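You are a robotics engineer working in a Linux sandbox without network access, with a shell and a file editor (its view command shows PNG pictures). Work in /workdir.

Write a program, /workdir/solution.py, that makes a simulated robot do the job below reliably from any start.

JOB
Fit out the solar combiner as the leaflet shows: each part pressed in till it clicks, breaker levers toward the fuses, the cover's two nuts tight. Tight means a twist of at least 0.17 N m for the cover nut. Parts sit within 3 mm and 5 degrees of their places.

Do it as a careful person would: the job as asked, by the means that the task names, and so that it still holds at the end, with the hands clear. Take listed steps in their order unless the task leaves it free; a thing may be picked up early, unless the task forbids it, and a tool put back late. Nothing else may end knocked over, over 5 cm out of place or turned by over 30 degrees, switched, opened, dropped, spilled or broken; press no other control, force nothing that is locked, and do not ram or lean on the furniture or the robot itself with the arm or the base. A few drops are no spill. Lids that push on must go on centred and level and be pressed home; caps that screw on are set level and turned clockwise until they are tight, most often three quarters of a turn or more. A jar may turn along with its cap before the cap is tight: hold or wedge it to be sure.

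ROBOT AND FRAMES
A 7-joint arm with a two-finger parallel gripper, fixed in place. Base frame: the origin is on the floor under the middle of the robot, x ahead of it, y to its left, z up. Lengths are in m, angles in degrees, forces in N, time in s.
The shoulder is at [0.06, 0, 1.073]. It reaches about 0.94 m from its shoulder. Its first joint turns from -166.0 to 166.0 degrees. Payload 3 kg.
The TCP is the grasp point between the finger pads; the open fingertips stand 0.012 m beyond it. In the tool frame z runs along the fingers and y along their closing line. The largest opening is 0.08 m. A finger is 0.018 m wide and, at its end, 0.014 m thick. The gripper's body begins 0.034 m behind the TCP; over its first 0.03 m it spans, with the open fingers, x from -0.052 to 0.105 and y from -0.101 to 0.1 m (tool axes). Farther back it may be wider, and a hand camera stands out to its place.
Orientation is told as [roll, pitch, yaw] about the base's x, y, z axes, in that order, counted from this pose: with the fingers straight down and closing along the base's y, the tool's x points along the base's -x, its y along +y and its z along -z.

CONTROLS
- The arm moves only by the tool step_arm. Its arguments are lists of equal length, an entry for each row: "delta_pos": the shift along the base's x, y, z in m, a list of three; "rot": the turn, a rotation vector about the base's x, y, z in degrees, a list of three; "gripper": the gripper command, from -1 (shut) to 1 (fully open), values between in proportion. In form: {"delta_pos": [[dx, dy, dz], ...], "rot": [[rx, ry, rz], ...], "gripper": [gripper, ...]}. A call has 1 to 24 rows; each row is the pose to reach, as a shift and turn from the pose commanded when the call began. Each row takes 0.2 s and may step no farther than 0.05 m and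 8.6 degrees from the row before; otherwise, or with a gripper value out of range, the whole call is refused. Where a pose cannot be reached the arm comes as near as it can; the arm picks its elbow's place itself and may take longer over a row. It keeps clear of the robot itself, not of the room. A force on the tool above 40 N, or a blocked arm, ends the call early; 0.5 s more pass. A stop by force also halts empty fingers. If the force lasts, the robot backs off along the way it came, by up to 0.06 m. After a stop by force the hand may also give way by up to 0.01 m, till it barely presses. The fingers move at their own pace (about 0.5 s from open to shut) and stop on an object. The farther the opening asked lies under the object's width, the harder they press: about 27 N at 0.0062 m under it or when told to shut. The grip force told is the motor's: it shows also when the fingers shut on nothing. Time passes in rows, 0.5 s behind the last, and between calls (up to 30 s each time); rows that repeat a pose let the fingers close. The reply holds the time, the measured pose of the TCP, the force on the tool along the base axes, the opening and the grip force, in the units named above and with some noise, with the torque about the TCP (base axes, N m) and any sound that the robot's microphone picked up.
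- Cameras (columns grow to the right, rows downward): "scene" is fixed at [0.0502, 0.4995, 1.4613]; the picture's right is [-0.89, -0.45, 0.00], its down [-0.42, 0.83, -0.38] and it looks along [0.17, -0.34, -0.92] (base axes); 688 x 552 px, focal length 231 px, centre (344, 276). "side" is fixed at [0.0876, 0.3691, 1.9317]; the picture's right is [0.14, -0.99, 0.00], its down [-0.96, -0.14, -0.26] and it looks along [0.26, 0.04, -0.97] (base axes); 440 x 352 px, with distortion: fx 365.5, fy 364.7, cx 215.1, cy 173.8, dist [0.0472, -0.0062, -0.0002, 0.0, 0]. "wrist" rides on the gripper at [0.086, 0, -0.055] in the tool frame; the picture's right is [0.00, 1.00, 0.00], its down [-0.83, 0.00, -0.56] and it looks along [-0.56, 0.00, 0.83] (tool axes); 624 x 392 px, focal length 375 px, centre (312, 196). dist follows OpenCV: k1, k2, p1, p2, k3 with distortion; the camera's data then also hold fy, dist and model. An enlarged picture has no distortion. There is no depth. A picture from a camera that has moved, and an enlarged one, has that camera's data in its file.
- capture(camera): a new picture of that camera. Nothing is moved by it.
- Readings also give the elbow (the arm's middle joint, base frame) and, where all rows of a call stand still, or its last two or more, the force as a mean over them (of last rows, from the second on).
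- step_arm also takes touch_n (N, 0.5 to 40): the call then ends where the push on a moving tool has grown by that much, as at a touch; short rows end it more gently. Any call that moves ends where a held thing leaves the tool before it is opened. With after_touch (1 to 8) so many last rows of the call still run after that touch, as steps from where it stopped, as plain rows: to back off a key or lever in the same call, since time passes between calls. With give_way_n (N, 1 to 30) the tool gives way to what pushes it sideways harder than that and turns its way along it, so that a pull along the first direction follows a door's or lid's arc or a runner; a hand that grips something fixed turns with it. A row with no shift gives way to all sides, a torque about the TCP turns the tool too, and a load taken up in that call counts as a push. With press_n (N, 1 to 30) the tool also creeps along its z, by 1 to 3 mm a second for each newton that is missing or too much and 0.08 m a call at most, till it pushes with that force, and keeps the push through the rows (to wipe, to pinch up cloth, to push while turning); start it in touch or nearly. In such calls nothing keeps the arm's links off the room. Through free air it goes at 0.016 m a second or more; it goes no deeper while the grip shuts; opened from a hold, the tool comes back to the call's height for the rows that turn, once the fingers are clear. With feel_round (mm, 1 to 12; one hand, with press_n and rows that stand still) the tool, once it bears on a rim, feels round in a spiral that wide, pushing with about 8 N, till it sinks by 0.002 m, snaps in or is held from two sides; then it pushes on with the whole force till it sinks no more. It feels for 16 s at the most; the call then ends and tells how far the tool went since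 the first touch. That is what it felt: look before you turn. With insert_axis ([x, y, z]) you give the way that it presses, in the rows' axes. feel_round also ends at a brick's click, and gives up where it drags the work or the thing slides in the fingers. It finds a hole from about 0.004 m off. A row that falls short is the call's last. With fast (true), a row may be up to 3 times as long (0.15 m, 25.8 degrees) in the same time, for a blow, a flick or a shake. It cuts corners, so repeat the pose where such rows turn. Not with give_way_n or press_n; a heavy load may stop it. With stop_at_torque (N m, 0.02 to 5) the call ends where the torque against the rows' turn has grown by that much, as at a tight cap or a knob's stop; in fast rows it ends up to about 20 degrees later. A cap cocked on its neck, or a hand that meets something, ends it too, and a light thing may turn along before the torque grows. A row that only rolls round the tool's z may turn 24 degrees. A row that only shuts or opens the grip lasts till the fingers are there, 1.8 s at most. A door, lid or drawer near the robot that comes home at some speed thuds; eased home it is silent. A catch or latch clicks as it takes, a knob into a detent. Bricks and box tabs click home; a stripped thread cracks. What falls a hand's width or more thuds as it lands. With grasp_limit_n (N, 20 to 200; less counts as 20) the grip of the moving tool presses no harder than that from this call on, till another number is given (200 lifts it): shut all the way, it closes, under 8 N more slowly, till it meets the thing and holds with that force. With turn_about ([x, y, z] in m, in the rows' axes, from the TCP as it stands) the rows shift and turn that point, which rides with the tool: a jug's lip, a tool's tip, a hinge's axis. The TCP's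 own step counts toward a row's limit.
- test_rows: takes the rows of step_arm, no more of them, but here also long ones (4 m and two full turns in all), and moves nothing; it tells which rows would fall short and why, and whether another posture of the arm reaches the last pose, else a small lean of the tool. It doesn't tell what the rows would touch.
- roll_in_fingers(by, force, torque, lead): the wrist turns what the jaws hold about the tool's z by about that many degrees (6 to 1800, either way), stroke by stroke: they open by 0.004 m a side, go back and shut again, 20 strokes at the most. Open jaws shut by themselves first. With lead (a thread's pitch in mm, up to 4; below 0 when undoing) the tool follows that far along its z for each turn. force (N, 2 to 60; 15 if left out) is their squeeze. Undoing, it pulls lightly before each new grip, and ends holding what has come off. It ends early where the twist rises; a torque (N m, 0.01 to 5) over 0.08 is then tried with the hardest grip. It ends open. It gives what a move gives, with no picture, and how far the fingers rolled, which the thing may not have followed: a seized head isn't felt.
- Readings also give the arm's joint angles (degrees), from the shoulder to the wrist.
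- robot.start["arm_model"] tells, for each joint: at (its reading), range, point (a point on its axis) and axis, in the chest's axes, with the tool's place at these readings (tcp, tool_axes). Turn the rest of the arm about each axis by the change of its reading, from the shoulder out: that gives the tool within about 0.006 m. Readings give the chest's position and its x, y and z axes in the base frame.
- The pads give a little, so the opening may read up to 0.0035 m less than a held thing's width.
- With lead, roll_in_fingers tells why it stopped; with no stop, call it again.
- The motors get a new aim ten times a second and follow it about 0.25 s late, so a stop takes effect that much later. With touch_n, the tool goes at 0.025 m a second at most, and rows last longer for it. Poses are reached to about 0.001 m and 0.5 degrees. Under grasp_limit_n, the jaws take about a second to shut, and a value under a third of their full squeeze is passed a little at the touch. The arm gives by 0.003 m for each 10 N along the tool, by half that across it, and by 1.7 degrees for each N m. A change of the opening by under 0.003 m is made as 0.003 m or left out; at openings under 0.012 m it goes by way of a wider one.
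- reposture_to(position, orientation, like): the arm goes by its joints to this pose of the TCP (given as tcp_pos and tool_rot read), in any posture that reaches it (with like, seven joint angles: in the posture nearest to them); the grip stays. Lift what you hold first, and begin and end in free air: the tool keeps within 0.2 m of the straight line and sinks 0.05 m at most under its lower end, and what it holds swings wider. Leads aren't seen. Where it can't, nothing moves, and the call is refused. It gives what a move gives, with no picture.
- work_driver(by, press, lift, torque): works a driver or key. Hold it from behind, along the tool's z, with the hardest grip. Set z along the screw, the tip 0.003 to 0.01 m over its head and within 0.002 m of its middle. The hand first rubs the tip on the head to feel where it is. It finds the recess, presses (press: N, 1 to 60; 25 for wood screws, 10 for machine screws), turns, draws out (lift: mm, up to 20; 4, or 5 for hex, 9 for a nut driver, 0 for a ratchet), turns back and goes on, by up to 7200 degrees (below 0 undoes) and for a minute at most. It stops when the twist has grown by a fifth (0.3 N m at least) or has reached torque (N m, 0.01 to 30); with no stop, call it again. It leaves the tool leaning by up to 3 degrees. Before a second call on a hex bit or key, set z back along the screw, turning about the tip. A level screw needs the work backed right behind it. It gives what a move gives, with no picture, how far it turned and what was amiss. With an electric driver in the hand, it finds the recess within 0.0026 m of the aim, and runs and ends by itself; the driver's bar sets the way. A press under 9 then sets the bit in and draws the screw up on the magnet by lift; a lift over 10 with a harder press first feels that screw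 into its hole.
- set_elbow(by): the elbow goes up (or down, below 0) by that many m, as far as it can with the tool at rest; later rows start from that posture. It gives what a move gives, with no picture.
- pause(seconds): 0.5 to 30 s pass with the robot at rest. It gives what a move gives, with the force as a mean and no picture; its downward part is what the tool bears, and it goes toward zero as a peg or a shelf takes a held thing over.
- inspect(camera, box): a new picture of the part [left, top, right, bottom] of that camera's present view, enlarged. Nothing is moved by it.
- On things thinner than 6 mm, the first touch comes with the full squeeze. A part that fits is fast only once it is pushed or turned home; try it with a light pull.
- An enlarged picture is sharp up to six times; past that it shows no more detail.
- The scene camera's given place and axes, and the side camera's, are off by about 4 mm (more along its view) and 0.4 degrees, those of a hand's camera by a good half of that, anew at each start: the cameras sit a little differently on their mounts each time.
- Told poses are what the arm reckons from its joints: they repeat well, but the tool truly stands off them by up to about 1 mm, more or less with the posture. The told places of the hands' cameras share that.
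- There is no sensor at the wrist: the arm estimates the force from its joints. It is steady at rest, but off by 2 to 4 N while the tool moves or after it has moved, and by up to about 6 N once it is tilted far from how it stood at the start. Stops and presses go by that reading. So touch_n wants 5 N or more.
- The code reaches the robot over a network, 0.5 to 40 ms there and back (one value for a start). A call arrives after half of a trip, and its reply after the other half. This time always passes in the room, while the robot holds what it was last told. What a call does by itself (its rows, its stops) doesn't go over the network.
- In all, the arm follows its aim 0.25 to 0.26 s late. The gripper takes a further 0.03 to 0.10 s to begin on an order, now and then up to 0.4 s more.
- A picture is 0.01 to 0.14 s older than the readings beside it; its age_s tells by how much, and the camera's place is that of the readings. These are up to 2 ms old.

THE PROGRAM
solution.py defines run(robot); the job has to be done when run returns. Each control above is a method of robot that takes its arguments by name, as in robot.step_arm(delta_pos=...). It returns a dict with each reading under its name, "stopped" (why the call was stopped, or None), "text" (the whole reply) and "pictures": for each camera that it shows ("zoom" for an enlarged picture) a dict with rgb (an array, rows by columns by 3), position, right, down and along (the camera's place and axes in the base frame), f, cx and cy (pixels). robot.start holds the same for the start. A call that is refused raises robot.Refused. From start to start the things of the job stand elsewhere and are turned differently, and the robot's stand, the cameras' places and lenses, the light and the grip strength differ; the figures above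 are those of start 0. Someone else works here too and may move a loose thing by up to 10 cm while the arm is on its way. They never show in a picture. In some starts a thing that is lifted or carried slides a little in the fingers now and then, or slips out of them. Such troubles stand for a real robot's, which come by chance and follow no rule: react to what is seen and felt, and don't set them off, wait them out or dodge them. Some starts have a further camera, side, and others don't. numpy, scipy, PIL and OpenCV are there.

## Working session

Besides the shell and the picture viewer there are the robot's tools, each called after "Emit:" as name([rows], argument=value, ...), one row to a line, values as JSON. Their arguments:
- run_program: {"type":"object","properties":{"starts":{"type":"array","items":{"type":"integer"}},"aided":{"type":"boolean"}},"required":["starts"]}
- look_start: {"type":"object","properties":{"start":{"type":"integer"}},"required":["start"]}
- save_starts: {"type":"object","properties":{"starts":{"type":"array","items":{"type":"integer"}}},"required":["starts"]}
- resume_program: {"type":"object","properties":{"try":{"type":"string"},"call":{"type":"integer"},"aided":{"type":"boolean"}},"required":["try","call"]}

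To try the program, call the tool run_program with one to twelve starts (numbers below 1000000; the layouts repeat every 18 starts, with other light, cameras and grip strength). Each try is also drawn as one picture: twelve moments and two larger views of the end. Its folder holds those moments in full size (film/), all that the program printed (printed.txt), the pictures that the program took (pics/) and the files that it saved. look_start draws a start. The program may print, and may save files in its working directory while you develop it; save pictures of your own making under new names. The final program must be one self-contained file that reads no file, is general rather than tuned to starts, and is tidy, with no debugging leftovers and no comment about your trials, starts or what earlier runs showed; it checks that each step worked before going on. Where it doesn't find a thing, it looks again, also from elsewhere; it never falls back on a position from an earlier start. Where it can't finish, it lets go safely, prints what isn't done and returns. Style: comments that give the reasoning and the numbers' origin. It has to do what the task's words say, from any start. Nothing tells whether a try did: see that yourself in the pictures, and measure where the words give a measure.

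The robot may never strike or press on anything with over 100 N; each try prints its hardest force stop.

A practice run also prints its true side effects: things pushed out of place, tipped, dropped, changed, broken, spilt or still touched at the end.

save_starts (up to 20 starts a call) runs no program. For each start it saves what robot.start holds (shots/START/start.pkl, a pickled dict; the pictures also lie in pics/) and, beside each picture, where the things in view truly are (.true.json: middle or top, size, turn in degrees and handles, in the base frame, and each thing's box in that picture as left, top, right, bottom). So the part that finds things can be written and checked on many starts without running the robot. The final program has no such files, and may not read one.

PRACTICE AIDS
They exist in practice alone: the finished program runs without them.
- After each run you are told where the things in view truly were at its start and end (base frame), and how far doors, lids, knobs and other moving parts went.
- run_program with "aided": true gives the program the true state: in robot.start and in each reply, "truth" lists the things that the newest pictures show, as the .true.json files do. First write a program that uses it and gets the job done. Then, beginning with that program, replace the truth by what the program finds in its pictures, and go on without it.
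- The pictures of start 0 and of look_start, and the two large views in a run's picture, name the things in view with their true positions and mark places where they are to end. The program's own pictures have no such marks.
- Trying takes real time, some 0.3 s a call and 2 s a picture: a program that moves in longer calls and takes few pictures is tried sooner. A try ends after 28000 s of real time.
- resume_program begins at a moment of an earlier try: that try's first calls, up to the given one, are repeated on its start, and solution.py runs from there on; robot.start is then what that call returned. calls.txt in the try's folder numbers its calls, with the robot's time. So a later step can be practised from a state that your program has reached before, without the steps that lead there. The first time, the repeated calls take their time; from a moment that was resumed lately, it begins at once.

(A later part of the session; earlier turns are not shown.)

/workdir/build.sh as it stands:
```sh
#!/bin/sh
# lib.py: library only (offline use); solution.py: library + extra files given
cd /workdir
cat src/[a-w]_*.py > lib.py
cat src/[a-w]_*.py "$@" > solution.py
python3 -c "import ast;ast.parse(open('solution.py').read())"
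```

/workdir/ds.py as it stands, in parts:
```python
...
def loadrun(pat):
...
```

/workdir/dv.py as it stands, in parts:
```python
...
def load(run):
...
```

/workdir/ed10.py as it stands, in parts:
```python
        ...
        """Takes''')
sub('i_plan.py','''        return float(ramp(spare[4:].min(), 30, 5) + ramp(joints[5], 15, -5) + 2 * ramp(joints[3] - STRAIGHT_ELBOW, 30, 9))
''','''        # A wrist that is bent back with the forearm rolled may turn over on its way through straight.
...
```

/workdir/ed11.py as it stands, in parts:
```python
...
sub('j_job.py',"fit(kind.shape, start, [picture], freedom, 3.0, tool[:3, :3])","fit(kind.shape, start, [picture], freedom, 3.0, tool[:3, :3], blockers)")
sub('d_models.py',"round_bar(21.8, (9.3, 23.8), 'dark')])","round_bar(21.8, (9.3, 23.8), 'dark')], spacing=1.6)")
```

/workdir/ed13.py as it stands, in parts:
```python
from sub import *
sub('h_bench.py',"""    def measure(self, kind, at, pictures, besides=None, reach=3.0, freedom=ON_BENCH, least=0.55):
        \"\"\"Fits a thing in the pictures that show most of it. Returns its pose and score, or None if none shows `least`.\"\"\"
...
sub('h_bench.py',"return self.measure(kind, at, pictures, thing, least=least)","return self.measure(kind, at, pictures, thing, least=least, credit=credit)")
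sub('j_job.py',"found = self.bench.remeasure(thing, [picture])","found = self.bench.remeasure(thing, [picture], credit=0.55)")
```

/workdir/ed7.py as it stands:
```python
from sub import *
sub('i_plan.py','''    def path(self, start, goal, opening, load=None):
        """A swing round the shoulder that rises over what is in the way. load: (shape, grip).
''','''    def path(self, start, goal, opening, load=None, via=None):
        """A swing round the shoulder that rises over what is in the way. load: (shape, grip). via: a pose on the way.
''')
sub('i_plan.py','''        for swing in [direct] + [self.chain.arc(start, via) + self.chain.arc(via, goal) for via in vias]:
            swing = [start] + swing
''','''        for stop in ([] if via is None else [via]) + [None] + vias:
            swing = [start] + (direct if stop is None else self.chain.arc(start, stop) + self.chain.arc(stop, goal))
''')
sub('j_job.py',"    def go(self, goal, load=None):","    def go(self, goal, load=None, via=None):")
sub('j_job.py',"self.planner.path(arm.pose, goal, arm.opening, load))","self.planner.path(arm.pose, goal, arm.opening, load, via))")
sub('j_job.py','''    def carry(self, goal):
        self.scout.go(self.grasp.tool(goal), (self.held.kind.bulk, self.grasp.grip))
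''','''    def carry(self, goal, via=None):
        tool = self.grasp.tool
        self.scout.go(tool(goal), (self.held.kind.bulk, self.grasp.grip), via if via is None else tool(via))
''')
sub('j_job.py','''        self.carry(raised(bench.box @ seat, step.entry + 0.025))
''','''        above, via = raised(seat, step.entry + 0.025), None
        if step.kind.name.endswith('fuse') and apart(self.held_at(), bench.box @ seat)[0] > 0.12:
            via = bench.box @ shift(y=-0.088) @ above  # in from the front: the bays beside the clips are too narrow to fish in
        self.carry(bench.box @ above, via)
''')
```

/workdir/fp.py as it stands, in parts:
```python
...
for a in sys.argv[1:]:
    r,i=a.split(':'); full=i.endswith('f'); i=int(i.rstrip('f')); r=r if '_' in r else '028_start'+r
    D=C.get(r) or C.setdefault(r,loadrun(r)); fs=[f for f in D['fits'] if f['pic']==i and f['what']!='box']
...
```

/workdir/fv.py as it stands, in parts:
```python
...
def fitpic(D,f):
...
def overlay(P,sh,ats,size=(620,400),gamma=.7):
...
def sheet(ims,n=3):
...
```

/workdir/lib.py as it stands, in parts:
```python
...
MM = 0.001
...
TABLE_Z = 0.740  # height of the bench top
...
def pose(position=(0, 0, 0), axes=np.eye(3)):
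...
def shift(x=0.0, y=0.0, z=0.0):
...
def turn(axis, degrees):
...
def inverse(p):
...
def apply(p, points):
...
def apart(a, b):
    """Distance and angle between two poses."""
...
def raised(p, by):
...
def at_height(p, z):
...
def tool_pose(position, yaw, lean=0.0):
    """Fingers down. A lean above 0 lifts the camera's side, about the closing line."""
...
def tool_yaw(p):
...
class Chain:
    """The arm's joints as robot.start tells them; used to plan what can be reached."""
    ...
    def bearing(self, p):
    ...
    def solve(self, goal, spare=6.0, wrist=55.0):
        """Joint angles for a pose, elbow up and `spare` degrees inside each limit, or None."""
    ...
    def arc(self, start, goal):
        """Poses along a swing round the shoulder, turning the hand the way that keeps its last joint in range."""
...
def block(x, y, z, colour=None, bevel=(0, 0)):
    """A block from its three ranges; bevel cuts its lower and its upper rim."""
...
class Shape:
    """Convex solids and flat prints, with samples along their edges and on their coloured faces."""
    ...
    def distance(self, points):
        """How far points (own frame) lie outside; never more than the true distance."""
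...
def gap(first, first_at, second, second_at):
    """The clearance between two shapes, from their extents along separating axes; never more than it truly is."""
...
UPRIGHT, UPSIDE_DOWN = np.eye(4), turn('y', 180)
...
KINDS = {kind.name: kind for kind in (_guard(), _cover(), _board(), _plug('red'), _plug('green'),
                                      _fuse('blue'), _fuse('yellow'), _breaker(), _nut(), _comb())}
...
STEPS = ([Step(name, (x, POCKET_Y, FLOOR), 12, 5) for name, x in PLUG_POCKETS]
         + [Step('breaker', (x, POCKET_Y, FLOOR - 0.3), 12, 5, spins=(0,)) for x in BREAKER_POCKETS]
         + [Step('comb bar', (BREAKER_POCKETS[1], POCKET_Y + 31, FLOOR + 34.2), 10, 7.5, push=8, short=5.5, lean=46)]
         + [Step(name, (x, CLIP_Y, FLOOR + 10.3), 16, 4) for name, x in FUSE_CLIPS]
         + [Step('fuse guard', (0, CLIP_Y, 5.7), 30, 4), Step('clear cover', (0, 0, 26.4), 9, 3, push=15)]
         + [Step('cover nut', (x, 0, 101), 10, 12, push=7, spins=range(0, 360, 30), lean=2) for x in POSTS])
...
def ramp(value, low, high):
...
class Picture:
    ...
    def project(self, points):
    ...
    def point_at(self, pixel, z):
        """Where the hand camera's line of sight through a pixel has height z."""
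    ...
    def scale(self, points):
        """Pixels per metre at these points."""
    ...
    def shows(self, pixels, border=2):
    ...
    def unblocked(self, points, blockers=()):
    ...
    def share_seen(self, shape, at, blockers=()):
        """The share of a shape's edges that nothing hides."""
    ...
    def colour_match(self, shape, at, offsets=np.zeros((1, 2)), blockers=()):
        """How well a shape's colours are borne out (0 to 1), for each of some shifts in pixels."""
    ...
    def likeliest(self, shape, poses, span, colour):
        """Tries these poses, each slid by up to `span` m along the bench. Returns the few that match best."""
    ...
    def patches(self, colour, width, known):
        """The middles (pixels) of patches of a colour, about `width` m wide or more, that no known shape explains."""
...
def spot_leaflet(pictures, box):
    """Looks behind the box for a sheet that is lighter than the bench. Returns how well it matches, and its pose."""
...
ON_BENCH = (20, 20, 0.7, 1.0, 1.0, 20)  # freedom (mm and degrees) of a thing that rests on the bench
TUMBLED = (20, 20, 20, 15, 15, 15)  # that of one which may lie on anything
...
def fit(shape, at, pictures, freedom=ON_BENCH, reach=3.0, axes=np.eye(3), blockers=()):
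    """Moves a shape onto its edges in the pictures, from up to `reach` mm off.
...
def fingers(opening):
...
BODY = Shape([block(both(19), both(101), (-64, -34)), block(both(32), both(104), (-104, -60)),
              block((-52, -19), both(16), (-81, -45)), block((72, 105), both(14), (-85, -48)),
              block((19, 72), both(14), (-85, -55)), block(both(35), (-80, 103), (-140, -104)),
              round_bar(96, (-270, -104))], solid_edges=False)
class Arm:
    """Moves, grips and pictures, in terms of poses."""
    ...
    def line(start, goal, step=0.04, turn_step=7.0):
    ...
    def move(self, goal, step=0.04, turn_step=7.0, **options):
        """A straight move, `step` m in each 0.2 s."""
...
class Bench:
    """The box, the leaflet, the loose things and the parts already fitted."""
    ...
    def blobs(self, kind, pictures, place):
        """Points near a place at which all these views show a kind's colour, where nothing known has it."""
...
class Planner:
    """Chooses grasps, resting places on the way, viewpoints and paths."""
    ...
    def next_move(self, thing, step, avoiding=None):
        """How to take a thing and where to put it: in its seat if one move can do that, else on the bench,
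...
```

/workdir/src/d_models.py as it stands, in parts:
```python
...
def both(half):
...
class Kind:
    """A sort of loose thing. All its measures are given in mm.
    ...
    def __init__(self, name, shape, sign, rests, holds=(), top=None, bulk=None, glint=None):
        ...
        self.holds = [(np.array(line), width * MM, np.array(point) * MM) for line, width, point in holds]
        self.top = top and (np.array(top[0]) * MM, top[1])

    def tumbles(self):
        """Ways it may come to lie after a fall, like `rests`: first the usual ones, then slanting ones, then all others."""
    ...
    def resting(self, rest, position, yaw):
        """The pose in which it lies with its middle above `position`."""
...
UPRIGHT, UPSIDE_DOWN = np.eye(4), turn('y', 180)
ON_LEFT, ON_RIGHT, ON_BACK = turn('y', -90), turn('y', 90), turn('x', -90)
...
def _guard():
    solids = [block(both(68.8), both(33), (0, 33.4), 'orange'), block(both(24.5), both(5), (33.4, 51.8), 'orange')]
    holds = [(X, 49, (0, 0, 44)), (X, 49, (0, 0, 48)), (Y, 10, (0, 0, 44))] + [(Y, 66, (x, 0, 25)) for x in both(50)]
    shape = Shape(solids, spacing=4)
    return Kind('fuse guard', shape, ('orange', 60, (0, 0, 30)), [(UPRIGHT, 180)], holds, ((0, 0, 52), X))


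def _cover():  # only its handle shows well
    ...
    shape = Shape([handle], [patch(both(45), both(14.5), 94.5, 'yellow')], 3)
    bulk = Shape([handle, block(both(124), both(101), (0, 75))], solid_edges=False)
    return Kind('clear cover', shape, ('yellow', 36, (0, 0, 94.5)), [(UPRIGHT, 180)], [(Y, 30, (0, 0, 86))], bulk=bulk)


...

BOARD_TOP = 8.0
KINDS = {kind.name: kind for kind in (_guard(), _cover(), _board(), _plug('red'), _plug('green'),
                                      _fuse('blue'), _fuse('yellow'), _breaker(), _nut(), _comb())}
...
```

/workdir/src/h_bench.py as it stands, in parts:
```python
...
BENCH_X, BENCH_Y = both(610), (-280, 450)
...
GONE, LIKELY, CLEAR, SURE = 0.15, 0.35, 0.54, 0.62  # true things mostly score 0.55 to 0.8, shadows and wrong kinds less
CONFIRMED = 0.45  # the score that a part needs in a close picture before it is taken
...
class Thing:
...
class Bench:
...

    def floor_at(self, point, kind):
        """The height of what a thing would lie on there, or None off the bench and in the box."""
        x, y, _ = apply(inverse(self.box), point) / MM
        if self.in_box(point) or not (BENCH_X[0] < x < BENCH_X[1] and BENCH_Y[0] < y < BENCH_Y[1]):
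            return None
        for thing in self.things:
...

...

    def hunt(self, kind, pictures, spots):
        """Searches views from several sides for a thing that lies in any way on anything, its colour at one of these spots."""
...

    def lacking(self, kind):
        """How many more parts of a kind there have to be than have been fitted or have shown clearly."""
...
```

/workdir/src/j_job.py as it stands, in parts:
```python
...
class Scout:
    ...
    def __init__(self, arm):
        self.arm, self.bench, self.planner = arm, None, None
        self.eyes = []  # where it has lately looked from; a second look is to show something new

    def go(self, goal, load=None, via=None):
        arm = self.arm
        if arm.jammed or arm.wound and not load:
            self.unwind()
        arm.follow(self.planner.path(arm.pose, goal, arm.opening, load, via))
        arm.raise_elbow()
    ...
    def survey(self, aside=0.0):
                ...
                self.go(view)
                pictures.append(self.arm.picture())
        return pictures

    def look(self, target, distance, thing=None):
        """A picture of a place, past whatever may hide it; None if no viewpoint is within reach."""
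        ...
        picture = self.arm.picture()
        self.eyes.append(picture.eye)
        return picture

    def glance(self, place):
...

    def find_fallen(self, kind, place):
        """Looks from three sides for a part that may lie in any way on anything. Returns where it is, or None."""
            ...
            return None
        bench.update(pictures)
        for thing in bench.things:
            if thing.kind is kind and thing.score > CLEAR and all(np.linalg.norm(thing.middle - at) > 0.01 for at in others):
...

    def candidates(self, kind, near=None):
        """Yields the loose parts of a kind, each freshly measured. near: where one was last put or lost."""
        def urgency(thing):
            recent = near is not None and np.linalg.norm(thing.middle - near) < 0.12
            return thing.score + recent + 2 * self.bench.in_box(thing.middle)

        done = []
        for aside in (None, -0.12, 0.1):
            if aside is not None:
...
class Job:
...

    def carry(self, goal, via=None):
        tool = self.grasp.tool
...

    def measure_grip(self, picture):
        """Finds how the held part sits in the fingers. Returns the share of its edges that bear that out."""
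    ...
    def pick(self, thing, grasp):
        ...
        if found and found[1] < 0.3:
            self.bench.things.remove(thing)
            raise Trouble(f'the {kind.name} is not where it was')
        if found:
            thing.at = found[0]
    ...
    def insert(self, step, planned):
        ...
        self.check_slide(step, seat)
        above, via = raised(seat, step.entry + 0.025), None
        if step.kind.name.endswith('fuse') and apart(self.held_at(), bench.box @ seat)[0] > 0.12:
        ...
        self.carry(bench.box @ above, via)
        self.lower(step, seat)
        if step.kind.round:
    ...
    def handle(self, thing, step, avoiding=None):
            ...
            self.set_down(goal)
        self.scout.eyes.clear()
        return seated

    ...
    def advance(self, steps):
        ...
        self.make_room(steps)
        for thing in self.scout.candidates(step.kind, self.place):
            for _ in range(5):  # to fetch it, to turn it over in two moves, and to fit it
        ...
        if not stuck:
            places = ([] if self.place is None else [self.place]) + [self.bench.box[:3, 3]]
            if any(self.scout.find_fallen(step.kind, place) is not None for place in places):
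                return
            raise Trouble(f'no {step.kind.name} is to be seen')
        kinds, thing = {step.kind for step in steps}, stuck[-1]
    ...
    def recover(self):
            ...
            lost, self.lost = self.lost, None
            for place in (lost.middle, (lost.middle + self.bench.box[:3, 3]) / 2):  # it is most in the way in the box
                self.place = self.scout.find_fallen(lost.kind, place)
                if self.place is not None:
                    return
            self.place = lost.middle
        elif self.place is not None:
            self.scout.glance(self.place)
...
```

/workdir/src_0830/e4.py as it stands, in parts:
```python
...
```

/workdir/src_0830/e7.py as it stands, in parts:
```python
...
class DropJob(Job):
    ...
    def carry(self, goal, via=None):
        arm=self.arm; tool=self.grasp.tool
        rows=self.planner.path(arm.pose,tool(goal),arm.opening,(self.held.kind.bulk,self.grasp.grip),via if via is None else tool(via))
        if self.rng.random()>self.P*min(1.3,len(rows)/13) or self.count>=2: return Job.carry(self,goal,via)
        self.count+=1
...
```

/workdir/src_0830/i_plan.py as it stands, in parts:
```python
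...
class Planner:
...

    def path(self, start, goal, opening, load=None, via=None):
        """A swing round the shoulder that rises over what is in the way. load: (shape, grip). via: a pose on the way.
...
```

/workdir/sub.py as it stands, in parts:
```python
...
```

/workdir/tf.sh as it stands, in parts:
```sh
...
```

View /workdir/v/p.png

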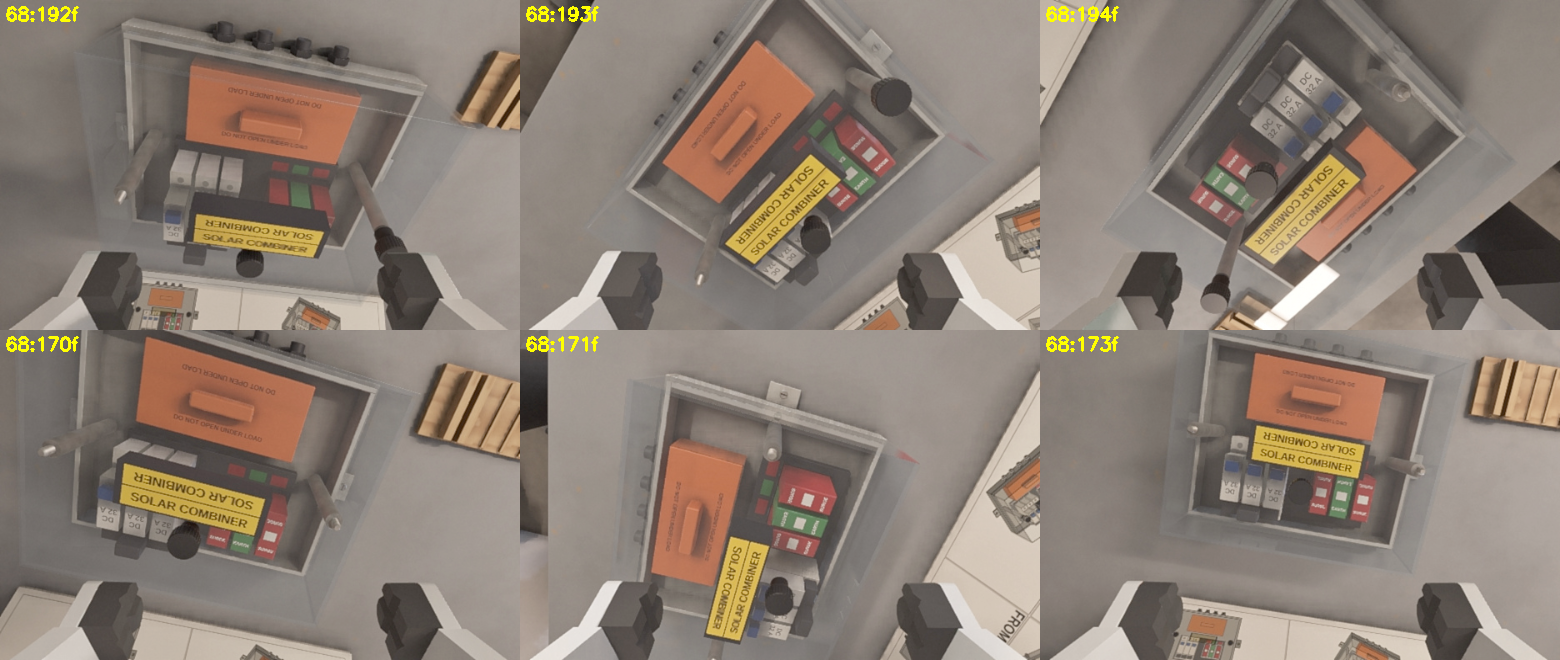

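```bash
cd /workdir && cat > ed14.py <<'E'
from sub import *
between('h_bench.py',"    def hunt(self","    def lacking(self",'''    def leads(self, kind, pictures):
        """Places on the bench at which one of these pictures shows a kind's colour that nothing known explains."""
        known = [(t.kind.shape, t.at) for t in self.things + self.fitted if t.sure and t.kind.name != 'fuse board']
        points = [p.point_at(pixel, TABLE_Z + kind.view_height)
                  for p in pictures for pixel in p.patches(*kind.sign, self.fixtures() + known)[:3]]
        return [point for point in points if self.on_bench(point)]

    def finds_at(self, kind, pictures, spot, poses, span, freedom):
        """The fits to a thing that lies in one of these poses, within `span` of a spot and not inside something else."""
        blockers = self.near(pose(spot), self.blockers())
        around = spot + np.array(list(itertools.product(both(span / 2), both(span / 2), [5 * MM])))
        picture = max(pictures, key=lambda p: p.unblocked(around, blockers).mean() + p.scale(spot) * 1e-5)
        taken = self.fixtures() + [(t.kind.shape, t.at) for t in self.fitted + self.things if t.sure]
        fits = [self.measure(kind, at, pictures, reach=4.5, freedom=freedom)
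                for at in picture.likeliest(kind.shape, poses, span, kind.sign[0])[:2]]
        return [t for t in (Thing(kind, *found) for found in fits if found) if t.middle[2] > TABLE_Z + 3 * MM
                and all(shape.distance(apply(inverse(at), [t.middle])) > 3 * MM for shape, at in taken)]

    def hunt(self, kind, pictures, spots):
        """Searches views from several sides for a thing that lies in any way on anything, its colour at one of the spots."""
        step, finds = min(12.0, np.degrees(6 * MM / kind.shape.radius)), []
        # On the fitted cover colour is no guide, as what lies under it shows through; so all of its top is searched.
        tops = [apply(t.at, np.array([x, y, COVER_TOP]) * MM) for t in self.fitted if t.kind.name == 'clear cover'
                for x in range(-100, 101, 40) for y in range(-80, 81, 40)]
        for spot, (rest, period) in itertools.product(tops, kind.rests):
            poses = [kind.resting(rest, spot, yaw) for yaw in np.arange(0, period or 1, step)]
            finds += self.finds_at(kind, pictures, spot, poses, 22 * MM, ON_BENCH)
        for tilts, spot in itertools.product(kind.tumbles(), spots):
            if any(t.score > SURE - 0.04 for t in finds):  # parts of it are mostly hidden or in deep shade
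                break
            for tilt, period in tilts:
                yaws = np.arange(0, period or 1, step)
                poses = [pose(spot) @ turn('z', yaw) @ tilt @ pose(-kind.glint_at) for yaw in yaws]
                finds += self.finds_at(kind, pictures, spot, poses, 12 * MM, TUMBLED)
        return max(finds, key=lambda t: t.score, default=None)

''')
sub('h_bench.py',"""    def floor_at(self, point, kind):
        \"\"\"The height of what a thing would lie on there, or None off the bench and in the box.\"\"\"
        x, y, _ = apply(inverse(self.box), point) / MM
        if self.in_box(point) or not (BENCH_X[0] < x < BENCH_X[1] and BENCH_Y[0] < y < BENCH_Y[1]):
""","""    def on_bench(self, point):
        x, y, _ = apply(inverse(self.box), point) / MM
        return BENCH_X[0] < x < BENCH_X[1] and BENCH_Y[0] < y < BENCH_Y[1]

    def floor_at(self, point, kind):
        \"\"\"The height of what a thing would lie on there, or None off the bench and in the box.\"\"\"
        if self.in_box(point) or not self.on_bench(point):
""")
sub('d_models.py',"block(both(124), both(101), (0, 75))]","block(both(124), both(101), (0, COVER_TOP))]")
sub('d_models.py',"BOARD_TOP = 8.0\n","BOARD_TOP, COVER_TOP = 8.0, 75.0\n")
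sub('d_models.py',"""        self.top = top and (np.array(top[0]) * MM, top[1])
""","""        self.top = top and (np.array(top[0]) * MM, top[1])
        self.view_height = max(0.03, self.bulk.radius / 2)  # about where its colour is after a fall
""")
between('j_job.py',"    def find_fallen(self","        bench.update(pictures)\n        for thing in bench.things:",'''    def track_down(self, kind, places):
        """Searches for a part at these places, and where its colour has shown. Returns where it is, or None."""
        for count in range(4):
            leads = sorted(self.bench.leads(kind, self.pictures), key=lambda lead: np.linalg.norm(lead - places[0]))
            wishes = places[:1] + leads[:2 - count] + places[1:] + leads if count < 2 else places + leads
            fresh = [p for p in wishes if all(np.linalg.norm((p - other)[:2]) > 0.05 for other in self.searched)]
            if not fresh:
                self.searched.clear()
                break
            self.searched.append(fresh[0])
            found = self.find_fallen(kind, fresh[0])
            if found is not None:
                self.searched.clear()
                return found
        return None

    def find_fallen(self, kind, place):
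        """Looks from three sides for a part that may lie in any way on anything. Returns where it is, or None."""
        bench, target = self.bench, np.r_[place[:2], TABLE_Z + kind.view_height]
        others = [t.middle for t in bench.things if t.kind is kind and t.score > CONFIRMED]
        self.eyes.clear()
        pictures = list(filter(None, [self.look(target, 0.30) for _ in range(3)]))
        self.eyes.clear()
        if not pictures:
            return None
''')
E
python3 ed14.py; grep -n "hunt\|find_fallen" t*.py | head; cat t25.py | head -30
```

```text
t25.py:8:    th=B.hunt(K,P,spots)
from t24 import *
S=samples(); ims=[]; which=[int(a) for a in sys.argv[1:]] or range(len(S))
for i in which:
    s=S[i]; t=s['true']; B,P=setup(s); K=KINDS[s['kind']]; t0=time.time()
    spots=B.blobs(K,P,s['at'][:3,3]); nb=len(spots)
    st=[x for x in STEPS if x.kind is K]; seat=min((B.box@x.seats[0] for x in st),key=lambda a:np.linalg.norm(a[:2,3]-s['at'][:2,3]))
    spots.append(apply(raised(seat,.006),K.glint_at))
    th=B.hunt(K,P,spots)
    d=[round(np.linalg.norm(x-t['centre'])*1e3) for x in spots]
    if th:
        e=(apply(th.at,K.bulk.middle)-t['centre'])/MM; tilt=np.degrees(np.arccos(th.at[2,2]))
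        print(i,K.name,d,f'{th.score:.2f}',e.round().astype(int),'tilt',round(tilt),t['tilt'],f'{time.time()-t0:.0f}s','' if np.abs(e).max()<2.6 else 'BAD',flush=True)
        im=overlay(P[0],K.shape,[th.at],(260,220)); cv2.putText(im,str(i),(3,16),0,.6,(0,255,255),2); ims.append(im)
        s['found']=th.at
    else: print(i,K.name,d,'NONE',f'{time.time()-t0:.0f}s',flush=True)
sheet(ims,6)
pickle.dump({i:S[i].get('found') for i in which},open(f'found{which[0]}.pkl','wb'))
```

```bash
cd /workdir && cat > ed15.py <<'E'
from sub import *
between('j_job.py',"    def track_down(self","    def find_fallen(self",'''    def track_down(self, kind, place):
        """Searches for a part at a place, in the box and wherever its colour has shown. Returns where it is, or None."""
        for _ in range(4):
            leads = [place, self.bench.box[:3, 3]] + self.bench.leads(kind, self.pictures)
            leads = [p for p in leads if all(np.linalg.norm((p - other)[:2]) > 0.05 for other in self.searched)]
            if not leads:
                self.forget()
                break
            self.searched.append(min(leads, key=lambda lead: np.linalg.norm((lead - place)[:2])))
            found = self.find_fallen(kind, self.searched[-1])
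            if found is not None:
                return found
        return None

''')
sub('j_job.py',"""        self.eyes = []  # where it has lately looked from; a second look is to show something new
""","""        self.eyes = []  # where it has lately looked from; a second look is to show something new
        self.pictures, self.searched = [], []  # what it has seen and where it has searched since a thing was last moved

    def forget(self):
        self.eyes, self.pictures, self.searched = [], [], []
""")
sub('j_job.py',"""                pictures.append(self.arm.picture())
        return pictures
""","""                pictures.append(self.arm.picture())
        self.pictures = self.pictures[-12:] + pictures
        return pictures
""")
sub('j_job.py',"""        self.eyes.append(picture.eye)
""","""        self.eyes.append(picture.eye)
        self.pictures = self.pictures[-17:] + [picture]
""")
sub('j_job.py',"""        self.bench.things.remove(thing)
        self.held, self.grasp, arm.holding""","""        self.bench.things.remove(thing)
        self.scout.forget()
        self.held, self.grasp, arm.holding""")
sub('j_job.py',"        self.scout.eyes.clear()\n","")
sub('j_job.py',"""        self.bench.things.remove(thing)
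        arm.move(raised(tool, -8""","""        self.bench.things.remove(thing)
        self.scout.forget()
        arm.move(raised(tool, -8""")
sub('j_job.py',"""            places = ([] if self.place is None else [self.place]) + [self.bench.box[:3, 3]]
            if any(self.scout.find_fallen(step.kind, place) is not None for place in places):
                return
""","""            if self.scout.track_down(step.kind, self.bench.box[:3, 3] if self.place is None else self.place) is not None:
                return
""")
sub('j_job.py',"""            for place in (lost.middle, (lost.middle + self.bench.box[:3, 3]) / 2):  # it is most in the way in the box
                self.place = self.scout.find_fallen(lost.kind, place)
                if self.place is not None:
                    return
            self.place = lost.middle
""","""            found = self.scout.track_down(lost.kind, lost.middle)
            self.place = lost.middle if found is None else found
""")
# nearest part first
sub('j_job.py',"""    def candidates(self, kind, near=None):
        \"\"\"Yields the loose parts of a kind, each freshly measured. near: where one was last put or lost.\"\"\"
        def urgency(thing):
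            recent = near is not None and np.linalg.norm(thing.middle - near) < 0.12
            return thing.score + recent + 2 * self.bench.in_box(thing.middle)

        done = []
""","""    def candidates(self, step, near=None):
        \"\"\"Yields the loose parts that suit a step, each freshly measured. near: where one was last put or lost.\"\"\"
        def urgency(thing):
            recent = near is not None and np.linalg.norm(thing.middle - near) < 0.12
            way = apart(thing.at, self.bench.box @ step.seats[0])[0]
            return min(thing.score, SURE) + recent + 2 * self.bench.in_box(thing.middle) - way / 4

        kind, done = step.kind, []
""")
sub('j_job.py',"self.scout.candidates(step.kind, self.place)","self.scout.candidates(step, self.place)")
E
python3 ed15.py; ./build.sh src/x_dev.py src/e4.py; cat > t39.py <<'E'
# t39.py RUN:PIC:KIND:NFITTED : blobs + hunt + leads on three logged pictures
from fv import *
lib.say=lambda *a:None; lib.keep=lambda *a:None
ims=[]
for a in sys.argv[1:]:
    r,i,k,n=a.split(':'); i=int(i); D=loadrun(r if '_' in r else '028_start'+r); K=[v for v in KINDS.values() if k in v.name.replace(' ','')][0]
    B=Bench(D['box']); B.leaflet=D.get('leaflet'); B.fitted=[Thing(s.kind,B.box@s.seats[0],1) for s in STEPS[:int(n)]]
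    P=[fitpic(D,dict(pic=j)) for j in range(i,i+3)]; t0=time.time()
    B.leaflet=spot_leaflet([fitpic(D,dict(pic=j)) for j in range(3,9)],B.box)[1]
    B.update(P); place=P[0].point_at(P[0].centre,TABLE_Z+.03)
    T=[t['centre'] for j in range(i,i+3) for t in D['pics'][j]['truth'] if NM.get(t['name'],t['name'])==K.name]
    loc=lambda p:(apply(inverse(B.box),p)/MM).round().astype(int).tolist()
    print(a,'true',{str(loc(t)) for t in T},'leads',[loc(p) for p in B.leads(K,P)],'things',[(round(float(t.score),2),loc(t.middle)) for t in B.things if t.kind is K])
    th=B.hunt(K,P,B.blobs(K,P,place))
    if th: print('  hunt',round(th.score,2),loc(apply(th.at,K.bulk.middle)),'tilt',round(np.degrees(np.arccos(th.at[2,2]))),f'{time.time()-t0:.0f}s'); ims+=[overlay(p,K.shape,[th.at],(330,250)) for p in P[:2] if p.shows(p.project(th.middle))]
if ims: sheet(ims,4)
E
python3 t39.py 68:192:nut:14 68:170:nut:13 65:256:clear:12 70:78:green:1
```

```text
68:192:nut:14 true {'[0, 34, 112]', '[-103, 0, 112]'} leads [[-16, 146, 30], [-155, -124, 30], [-182, -77, 30], [2, -211, 30], [117, -208, 30], [68, -205, 30], [79, -207, 30], [51, -262, 30], [144, 44, 30]] things []
  hunt 0.41 [-94, -92, 45] tilt 64 26s
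68:170:nut:13 true {'[0, 34, 112]', '[-532, -44, 12]'} leads [[194, 219, 30], [-185, -69, 30], [-163, -115, 30], [-65, -217, 30], [48, -221, 30], [-100, -207, 30], [-169, -99, 30], [-189, -80, 30], [297, 409, 30]] things []
  hunt 0.65 [0, 34, 112] tilt 1 5s
65:256:clear:12 true {'[78, 58, 83]'} leads [[78, 90, 83], [137, 89, 83]] things []
  hunt 0.35 [54, 50, 89] tilt 22 7s
70:78:green:1 true {'[-249, -52, 21]'} leads [[-243, -55, 30]] things []
  hunt 0.38 [-160, -92, 154] tilt 45 9s
```

```bash
cd /workdir && python3 - <<'E'
from sub import *
sub('h_bench.py',"""        taken = self.fixtures() + [(t.kind.shape, t.at) for t in self.fitted + self.things if t.sure]
""","""        taken = [(t.kind.bulk, t.at) for t in self.fitted] + [(t.kind.shape, t.at) for t in self.things if t.sure]
""")
sub('h_bench.py',"> 3 * MM for shape, at in taken)]","> 3 * MM for shape, at in taken + self.fixtures())]")
E
./build.sh; cat > t40.py <<'E'
from fv import *
D=loadrun('028_start68'); K=KINDS['cover nut']; B=Bench(D['box']); B.fitted=[Thing(s.kind,B.box@s.seats[0],1) for s in STEPS[:14]]
for i in (192,207,222):
    P=[fitpic(D,dict(pic=j)) for j in range(i,i+3)]
    at=K.resting(UPRIGHT,apply(B.box,(0,.034,.1005)),0); bl=B.near(at,B.blockers())
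    print(B.measure(K,at,P)[1],[(round(p.share_seen(K.shape,at,bl),2),round(fit(K.shape,at,[p],blockers=bl)[1],2),p.colour_match(K.shape,at,blockers=bl).round(2)) for p in P])
    spot=apply(B.box,(.02,.04,.1014))
    for p in P: print([ (apply(inverse(B.box),a[:3,3])/MM).round().tolist() for a in p.likeliest(K.shape,[K.resting(UPRIGHT,spot,0)],.022,'dark')],end=' ')
    print()
E
python3 t40.py
```

```text
0.6535593682441407 [(np.float64(0.66), 0.73, array([0.96])), (np.float64(0.98), 0.61, array([0.96])), (np.float64(1.0), 0.7, array([0.22]))]
[[1.0, 33.0, 101.0], [-0.0, 39.0, 101.0]] [[-0.0, 33.0, 101.0]] [] 
0.6076234102647252 [(np.float64(0.66), 0.72, array([0.99])), (np.float64(0.98), 0.6, array([0.96])), (np.float64(1.0), 0.69, array([0.23]))]
[[1.0, 33.0, 101.0], [-0.0, 39.0, 101.0]] [[-2.0, 32.0, 101.0]] [] 
0.6087424438208725 [(np.float64(0.66), 0.72, array([0.99])), (np.float64(0.98), 0.6, array([0.95])), (np.float64(1.0), 0.59, array([0.22]))]
[[1.0, 33.0, 101.0], [-0.0, 39.0, 101.0]] [[-0.0, 33.0, 101.0]] [] 
```

```bash
cd /workdir && python3 - <<'E'
from sub import *
between('h_bench.py',"    def finds_at(self","        taken = [",'''    def finds_near(self, kind, poses, span, picture, pictures, freedom):
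        """The fits to a thing that one picture shows within `span` of one of these poses, and not inside something else."""
''')
between('h_bench.py',"        for spot, (rest, period) in itertools.product(tops","        return max(finds, key=lambda t: t.score, default=None)",'''        for spot, (rest, period), picture in itertools.product(tops, kind.rests, pictures):
            poses = [kind.resting(rest, spot, yaw) for yaw in np.arange(0, period or 1, 2 * step)]
            finds += self.finds_near(kind, poses, 22 * MM, picture, pictures, ON_BENCH)
        for tilts, spot in itertools.product(kind.tumbles(), spots):
            if any(t.score > SURE - 0.04 for t in finds):  # parts of it are mostly hidden or in deep shade
                break
            blockers = self.near(pose(spot), self.blockers())
            around = spot + np.array(list(itertools.product(both(6 * MM), both(6 * MM), [5 * MM])))
            picture = max(pictures, key=lambda p: p.unblocked(around, blockers).mean() + p.scale(spot) * 1e-5)
            for tilt, period in tilts:
                yaws = np.arange(0, period or 1, step)
                poses = [pose(spot) @ turn('z', yaw) @ tilt @ pose(-kind.glint_at) for yaw in yaws]
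                finds += self.finds_near(kind, poses, 12 * MM, picture, pictures, TUMBLED)
''')
E
./build.sh; python3 t39.py 68:192:nut:14 68:170:nut:13; N=12 sh tf.sh 028_start69 11; python3 fp.py 61:341f 61:342f 61:343f 69:234f 69:235f 69:236f
```

```text
68:192:nut:14 true {'[0, 34, 112]', '[-103, 0, 112]'} leads [[-16, 146, 30], [-155, -124, 30], [-182, -77, 30], [2, -211, 30], [117, -208, 30], [68, -205, 30], [79, -207, 30], [51, -262, 30], [144, 44, 30]] things []
  hunt 0.64 [0, 34, 112] tilt 1 9s
68:170:nut:13 true {'[-532, -44, 12]', '[0, 34, 112]'} leads [[194, 219, 30], [-185, -69, 30], [-163, -115, 30], [-65, -217, 30], [48, -221, 30], [-100, -207, 30], [-169, -99, 30], [-189, -80, 30], [297, 409, 30]] things []
  hunt 0.65 [0, 34, 112] tilt 1 8s
p ===== 11 fuse guard 2255
p225 examined fuse guard [(0.72,'te [0.4,-0.1,0.2] z 0.766 tilt 0')]
p225 move fuse guard -40 -40 66 False from [-308,179,26]
p228 DROP fuse guard [225,24,96] pic 228
p231 examined fuse guard [(0.8,'te [0.7,0.4,-0.3] z 0.766 tilt 0')]
p231 move fuse guard -1 0 49 True from [195,54,26]
p234 DROP fuse guard [123,27,131] pic 234
p236 HUNT fuse guard (0.33,'[195.7,84.7,23.3][-52.2,41,-68.2]','te [-5.5,-7.8,-9.7] z 0.766 tilt 180')
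p239 HUNT fuse guard (0.47,'[214.7,82.7,22.4][22.6,-15.7,-74.4]','te [8.3,2.9,-19.9] z 0.766 tilt 180')
p240 examined fuse guard [(0.53,'te [-0.9,-9,-1.1] z 0.766 tilt 180')]
p240 move fuse guard -1 0 49 True from [213,91,27]
p241 TROUBLE the fingers missed the fuse guard
```

View /workdir/v/p.png

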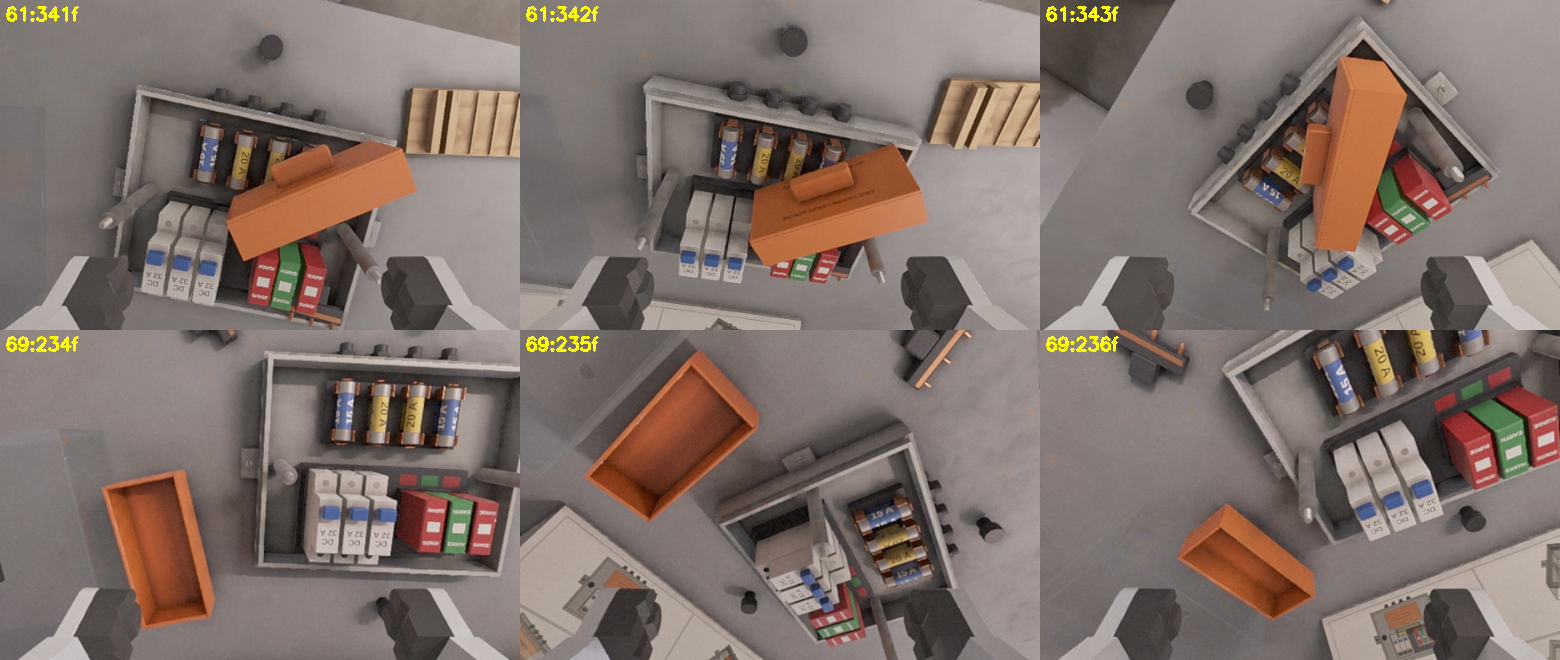

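```bash
cd /workdir && cat > ed16.py <<'E'
from sub import *
sub('d_models.py',"""    holds = [(X, 49, (0, 0, 44)), (X, 49, (0, 0, 48)), (Y, 10, (0, 0, 44))] + [(Y, 66, (x, 0, 25)) for x in both(50)]
    shape = Shape(solids, spacing=4)
    return Kind('fuse guard', shape, ('orange', 60, (0, 0, 30)), [(UPRIGHT, 180)], holds, ((0, 0, 52), X))
""","""    rests = [(UPRIGHT, 180), (UPSIDE_DOWN, 180), (ON_BACK, 360), (ON_LEFT, 360)]
    holds = [(X, 49, (0, 0, 44)), (X, 49, (0, 0, 48)), (Y, 10, (0, 0, 44))]
    holds += [(Y, 66, (x, 0, z)) for end, z in ((50, 25), (58, 10), (58, 24)) for x in both(end)]
    return Kind('fuse guard', Shape(solids, spacing=4), ('orange', 60, (0, 0, 30)), rests, holds, ((0, 0, 52), X))
""")
between('i_plan.py',"    def path(self",None,'''    def path(self, start, goal, opening, load=None):
        """A swing round the shoulder that rises over what is in the way. load: (shape, grip).

        A load is carried no higher than need be. The empty hand keeps above the tallest loose thing,
        since it is also used to look for things whose places are not known.
        """
        obstacles, chain, box = self.obstacles(), self.chain, self.bench.box
        floor = 0.01 if load or np.linalg.norm((start - goal)[:2, 3]) < 0.06 else 0.09

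        def free_height(tool):
            while tool[2, 3] < TABLE_Z + 0.42:
                shapes = [(BODY, tool), (fingers(opening), tool)] + ([(load[0], tool @ load[1])] if load else [])
                room = min(min(lowest(*own) - floor, *(gap(*own, *other) for other in obstacles)) for own in shapes)
                if room > TRAVEL_ROOM:
                    break
                tool = raised(tool, max(TRAVEL_ROOM - room, 6 * MM))
            return tool[2, 3]

        def route(*stops):
            """The rows by way of these poses, and whether the arm can follow them."""
            swing = [start] + [p for a, b in zip((start, *stops), (*stops, goal)) for p in chain.arc(a, b)]
            heights = np.pad([free_height(p) for p in swing], 1, mode='edge')
            heights = np.max([heights[:-2], heights[1:-1], heights[2:]], axis=0)
            heights = np.minimum(np.maximum.accumulate(heights), np.maximum.accumulate(heights[::-1])[::-1])
            corners = [start] + [at_height(p, z) for p, z in zip(swing, heights)] + [goal]
            rows = [p for a, b in zip(corners, corners[1:]) if not np.allclose(a, b, atol=1e-4)
                    for p in Arm.line(a, b, 0.045, 8)]
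            return rows + [goal], all(chain.solve(p, spare=2.0) is not None for p in corners[2:-2:2])

        def exposure(rows):
            """A part should not be carried high, over the box's narrow bays, or near the bench's edge."""
            loads = [p @ load[1] for p in rows]
            middles = np.array([apply(at, load[0].middle) for at in loads])
            return sum((1 + 3 * self.bench.in_box(middle) + 4 * ramp(inland, 0.02, -0.04)) * (0.04 + lowest(load[0], at))
                       for at, middle, inland in zip(loads, middles, self.inland(middles)))

        routes = [route()]
        if load and any(self.bench.in_box(p[:3, 3]) for p in routes[0][0]):  # it may be better to go round
            gates = self.gates(load[0], start @ load[1], goal @ load[1])
            routes += [route(gate @ inverse(load[1])) for gate in gates]
        possible = [rows for rows, within_reach in routes if within_reach]
        if possible:
            return min(possible, key=exposure) if load else possible[0]
        # Where the arm cannot follow the direct way, it goes by way of an upright hand in easy reach.
        direct = chain.arc(start, goal)
        middle = direct[len(direct) // 2]
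        out = shift(*chain.shoulder[:2], middle[2, 3]) @ turn('z', chain.bearing(middle))
        for reach in (0.65, 0.55):
            rows, within_reach = route(tool_pose((out @ shift(reach))[:3, 3], tool_yaw(middle)))
            if within_reach:
                break
        return rows

    def gates(self, shape, start, goal):
        """Poses just outside each of the box's walls, level with the end of a part's way that is nearer to the box."""
        box = self.bench.box
        inner = inverse(box) @ min((start, goal), key=lambda at: np.linalg.norm((at - box)[:2, 3]))
        corners = apply(inner, shape.corners)
        beyond = np.array([0.136, 0.113])  # the walls, with the tabs and the glands
        shifts = [np.eye(3)[k] * by for k in (0, 1) for by in (beyond[k] - corners[:, k].min(), -beyond[k] - corners[:, k].max())]
        return [box @ pose(by) @ inner for by in shifts]
''')
sub('j_job.py',"    def go(self, goal, load=None, via=None):","    def go(self, goal, load=None):")
sub('j_job.py',"arm.opening, load, via))","arm.opening, load))")
between('j_job.py',"    def carry(self","    def measure_grip",'''    def carry(self, goal):
        self.scout.go(self.grasp.tool(goal), (self.held.kind.bulk, self.grasp.grip))

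''')
between('j_job.py',"        above, via = raised(seat","        self.lower(step, seat)",'''        self.carry(raised(bench.box @ seat, step.entry + 0.025))
''')
sub('e7.py',"def carry(self, goal, via=None):","def carry(self, goal):")
sub('e7.py',",via if via is None else tool(via))",")")
sub('e7.py',"Job.carry(self,goal,via)","Job.carry(self,goal)")
E
python3 ed16.py; ./build.sh; python3 t39.py 61:341:guard:11 69:234:guard:11; cat t9.py
```

```text
61:341:guard:11 true {'[-43, -51, 67]'} leads [[-136, -32, 40]] things []
  hunt 0.46 [-49, -56, 67] tilt 90 55s
69:234:guard:11 true {'[212, 82, 26]'} leads [] things [(0.69, [212, 82, 27])]
# offline planning over all layouts with true poses
from t4 import *
import os
def bench_from_truth(s):
    D=survey(s); box,mount,g=cal[s]
    P=[Picture(p,mount,g,[(fingers(p['width']),toolof(p))]) for p in D['pics']]
    B=Bench(box); B.leaflet=spot_leaflet(P[3:],box)[1]
    T=truth(s)
    F=[t for t in T if 'string' in t['name']]
    for t in T:
        n=NM.get(t['name'],t['name'])
        if n not in KINDS or n=='fuse board': continue
        K=KINDS[n]; rest=K.rests[0][0]; c=np.array(t['centre']); z=TABLE_Z+(.008 if 'string' in t['name'] else 0)
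        if 'plug' in n or 'comb' in n:
            best=max(((B.measure(K,K.resting(rest,(*c[:2],z),t['yaw']+d),P[3:]) or (None,0),d) for d in (0,90,180,270)),key=lambda r:r[0][1])
            at=K.resting(rest,(*c[:2],z),t['yaw']+best[1]+(180*FLIP if 'plug' in n else 0))
        else: at=K.resting(rest,(*c[:2],z),t['yaw'])
        B.things.append(Thing(K,at,.8))
    c=np.mean([t['centre'] for t in F],0)+turn('z',F[0]['yaw'])[:3,0]*.025
    B.things.append(Thing(KINDS['fuse board'],pose((*c[:2],TABLE_Z))@turn('z',F[0]['yaw']),.8))
    return B
FLIP=int(sys.argv[1])
for s in map(int,sys.argv[2:]):
    B=bench_from_truth(s); PL=Planner(Chain(start(s)),B); out=[]; t0=time.time()
    for st in STEPS:
        c=[t for t in B.things if t.kind is st.kind]
        if not c: out.append(st.kind.name+' none'); continue
        th=c[0]; txt=st.kind.name.split()[-1][:4]+':'; t1=time.time()
        for k in range(4):
            mv=PL.next_move(th,st)
            if not mv: txt+='FAIL'; break
            g,goal,last=mv; txt+=f'{"s" if apart(g.grip,g.before)[1]>1 else ""}{round(lean_of(g.tool(th.at)))}>{round(lean_of(g.tool(goal)))},'
            th.at=goal
            if last: break
        if time.time()-t1>8: txt+=f'({time.time()-t1:.0f}s)'
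        if os.environ.get('V'): print(txt,flush=True)
        B.things.remove(th); th.at=B.box@st.seats[0]; B.fitted.append(th)
        if not txt.endswith(':0>0,'): out.append(txt)
    print(s,f'{time.time()-t0:.0f}s',' '.join(out),flush=True)
```

```bash
cd /workdir && python3 - <<'E'
from sub import *
sub('h_bench.py',"self.finds_near(kind, poses, 12 * MM, picture, pictures, TUMBLED)","self.finds_near(kind, poses, max(12 * MM, kind.sign[1] / 2), picture, pictures, TUMBLED)")
s=open('t9.py').read(); i=s.index('FLIP=int')
open('t41.py','w').write(s[:i]+'''FLIP=0
for s in map(int,sys.argv[1:]):
    B=bench_from_truth(s); PL=Planner(Chain(start(s)),B); out=[]; tp=0; gates=PL.gates
    for st in STEPS:
        c=[t for t in B.things if t.kind is st.kind]
        if not c: continue
        th=min(c,key=lambda t:apart(t.at,B.box@st.seats[0])[0])
        for k in range(4):
            mv=PL.next_move(th,st)
            if not mv: break
            g,goal,last=mv
            if last:
                B.things.remove(th); res=[]
                for gg in (lambda *a:[],gates):
                    PL.gates=gg; t0=time.time()
                    rows=PL.path(g.tool(raised(th.at,.025)),g.tool(raised(goal,st.entry+.025-st.short)),g.width,(st.kind.bulk,g.grip)); tp=max(tp,time.time()-t0)
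                    L=[p@g.grip for p in rows]; res.append(f"{max(lowest(st.kind.bulk,a) for a in L)*1000:.0f}/{sum(B.in_box(apply(a,st.kind.bulk.middle)) for a in L)}/{len(L)}")
                out.append(st.kind.name.split()[-1][:2]+' '+(res[0] if res[0]==res[1] else '>'.join(res))); break
            th.at=goal
        if th in B.things: B.things.remove(th)
        th.at=B.box@st.seats[0]; B.fitted.append(th)
    print(s,f'{tp:.1f}s',' | '.join(out),flush=True)
''')
E
./build.sh; (python3 t41.py 0 1 2 3 > o1.txt &  python3 t39.py 61:341:guard:11;  python3 t41.py 4 5 ; wait; cat o1.txt)
```

```text
61:341:guard:11 true {'[-43, -51, 67]'} leads [[-136, -32, 40]] things []
  hunt 0.68 [-43, -52, 67] tilt 90 6s
4 0.9s pl 130/7/13>65/5/14 | pl 130/11/22>94/7/25 | pl 94/14/19>94/8/25 | br 130/7/12>59/6/14 | br 130/6/13 | br 130/5/16>126/5/16 | ba 122/9/28>103/5/30 | fu 69/5/10>61/3/12 | fu 64/4/8>61/3/11 | fu 98/14/29>80/3/31 | fu 117/14/29>79/7/31 | gu 129/7/13>61/3/14 | co 130/8/18>130/7/25 | nu 136/3/15 | nu 145/10/16>136/5/19
5 1.1s pl 116/5/12>65/4/13 | pl 118/6/12>89/4/14 | pl 94/5/12>89/4/14 | br 130/7/13>57/5/14 | br 130/6/12 | br 130/5/14 | ba 107/13/42>106/5/46 | fu 129/6/12>60/3/13 | fu 117/14/28>80/7/30 | fu 130/9/18>66/6/16 | fu 130/14/29>126/7/34 | gu 130/11/21>130/7/27 | co 130/8/17>130/7/17 | nu 136/5/20>136/3/22 | nu 145/9/20>136/5/21
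0 1.2s pl 130/11/24>65/6/26 | pl 128/6/12>89/4/15 | pl 118/5/15>89/4/17 | br 130/7/11>129/6/15 | br 130/6/14 | br 130/5/16>125/5/16 | ba 132/18/28>106/7/33 | fu 69/5/10>61/3/12 | fu 64/4/8 | fu 69/6/12>61/3/15 | fu 109/14/31>77/7/33 | gu 128/8/16>130/7/17 | co 130/14/29>130/7/37 | nu 136/4/19>136/3/21 | nu 136/11/18>136/6/20
1 1.3s pl 130/6/11>129/5/12 | pl 94/5/10>89/4/11 | pl 94/12/23>89/4/26 | br 129/7/12>59/7/13 | br 130/6/14 | br 130/5/14 | ba 106/10/18>103/4/19 | fu 130/6/13>61/3/14 | fu 123/13/31>79/7/32 | fu 130/8/18>67/6/17 | fu 130/8/19>69/7/20 | gu 130/9/21>117/7/23 | co 130/16/31>130/7/39 | nu 145/10/17 | nu 145/14/21>136/5/25
2 0.9s pl 130/10/21>65/5/23 | pl 130/8/16>94/6/19 | pl 129/11/20>94/7/23 | br 130/7/11>59/6/13 | br 130/6/13 | br 130/5/15 | ba 129/9/26>106/5/29 | fu 69/5/10>61/3/13 | fu 69/5/9>61/3/12 | fu 117/13/29>80/6/31 | fu 130/9/18>61/6/18 | gu 130/8/15>130/8/19 | co 130/8/18>130/7/24 | nu 136/3/13 | nu 136/8/14>136/5/18
3 1.2s pl 129/9/11 | pl 130/14/24>128/6/27 | pl 126/13/18>91/8/23 | br 130/7/12>59/6/13 | br 130/6/12 | br 130/5/15 | ba 107/7/26>106/5/31 | fu 117/6/13>61/3/13 | fu 117/6/12>61/3/13 | fu 127/7/16>61/4/17 | fu 130/9/19>61/6/19 | gu 130/17/30>130/7/36 | co 130/13/29>130/7/36 | nu 145/9/16>136/5/19
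```

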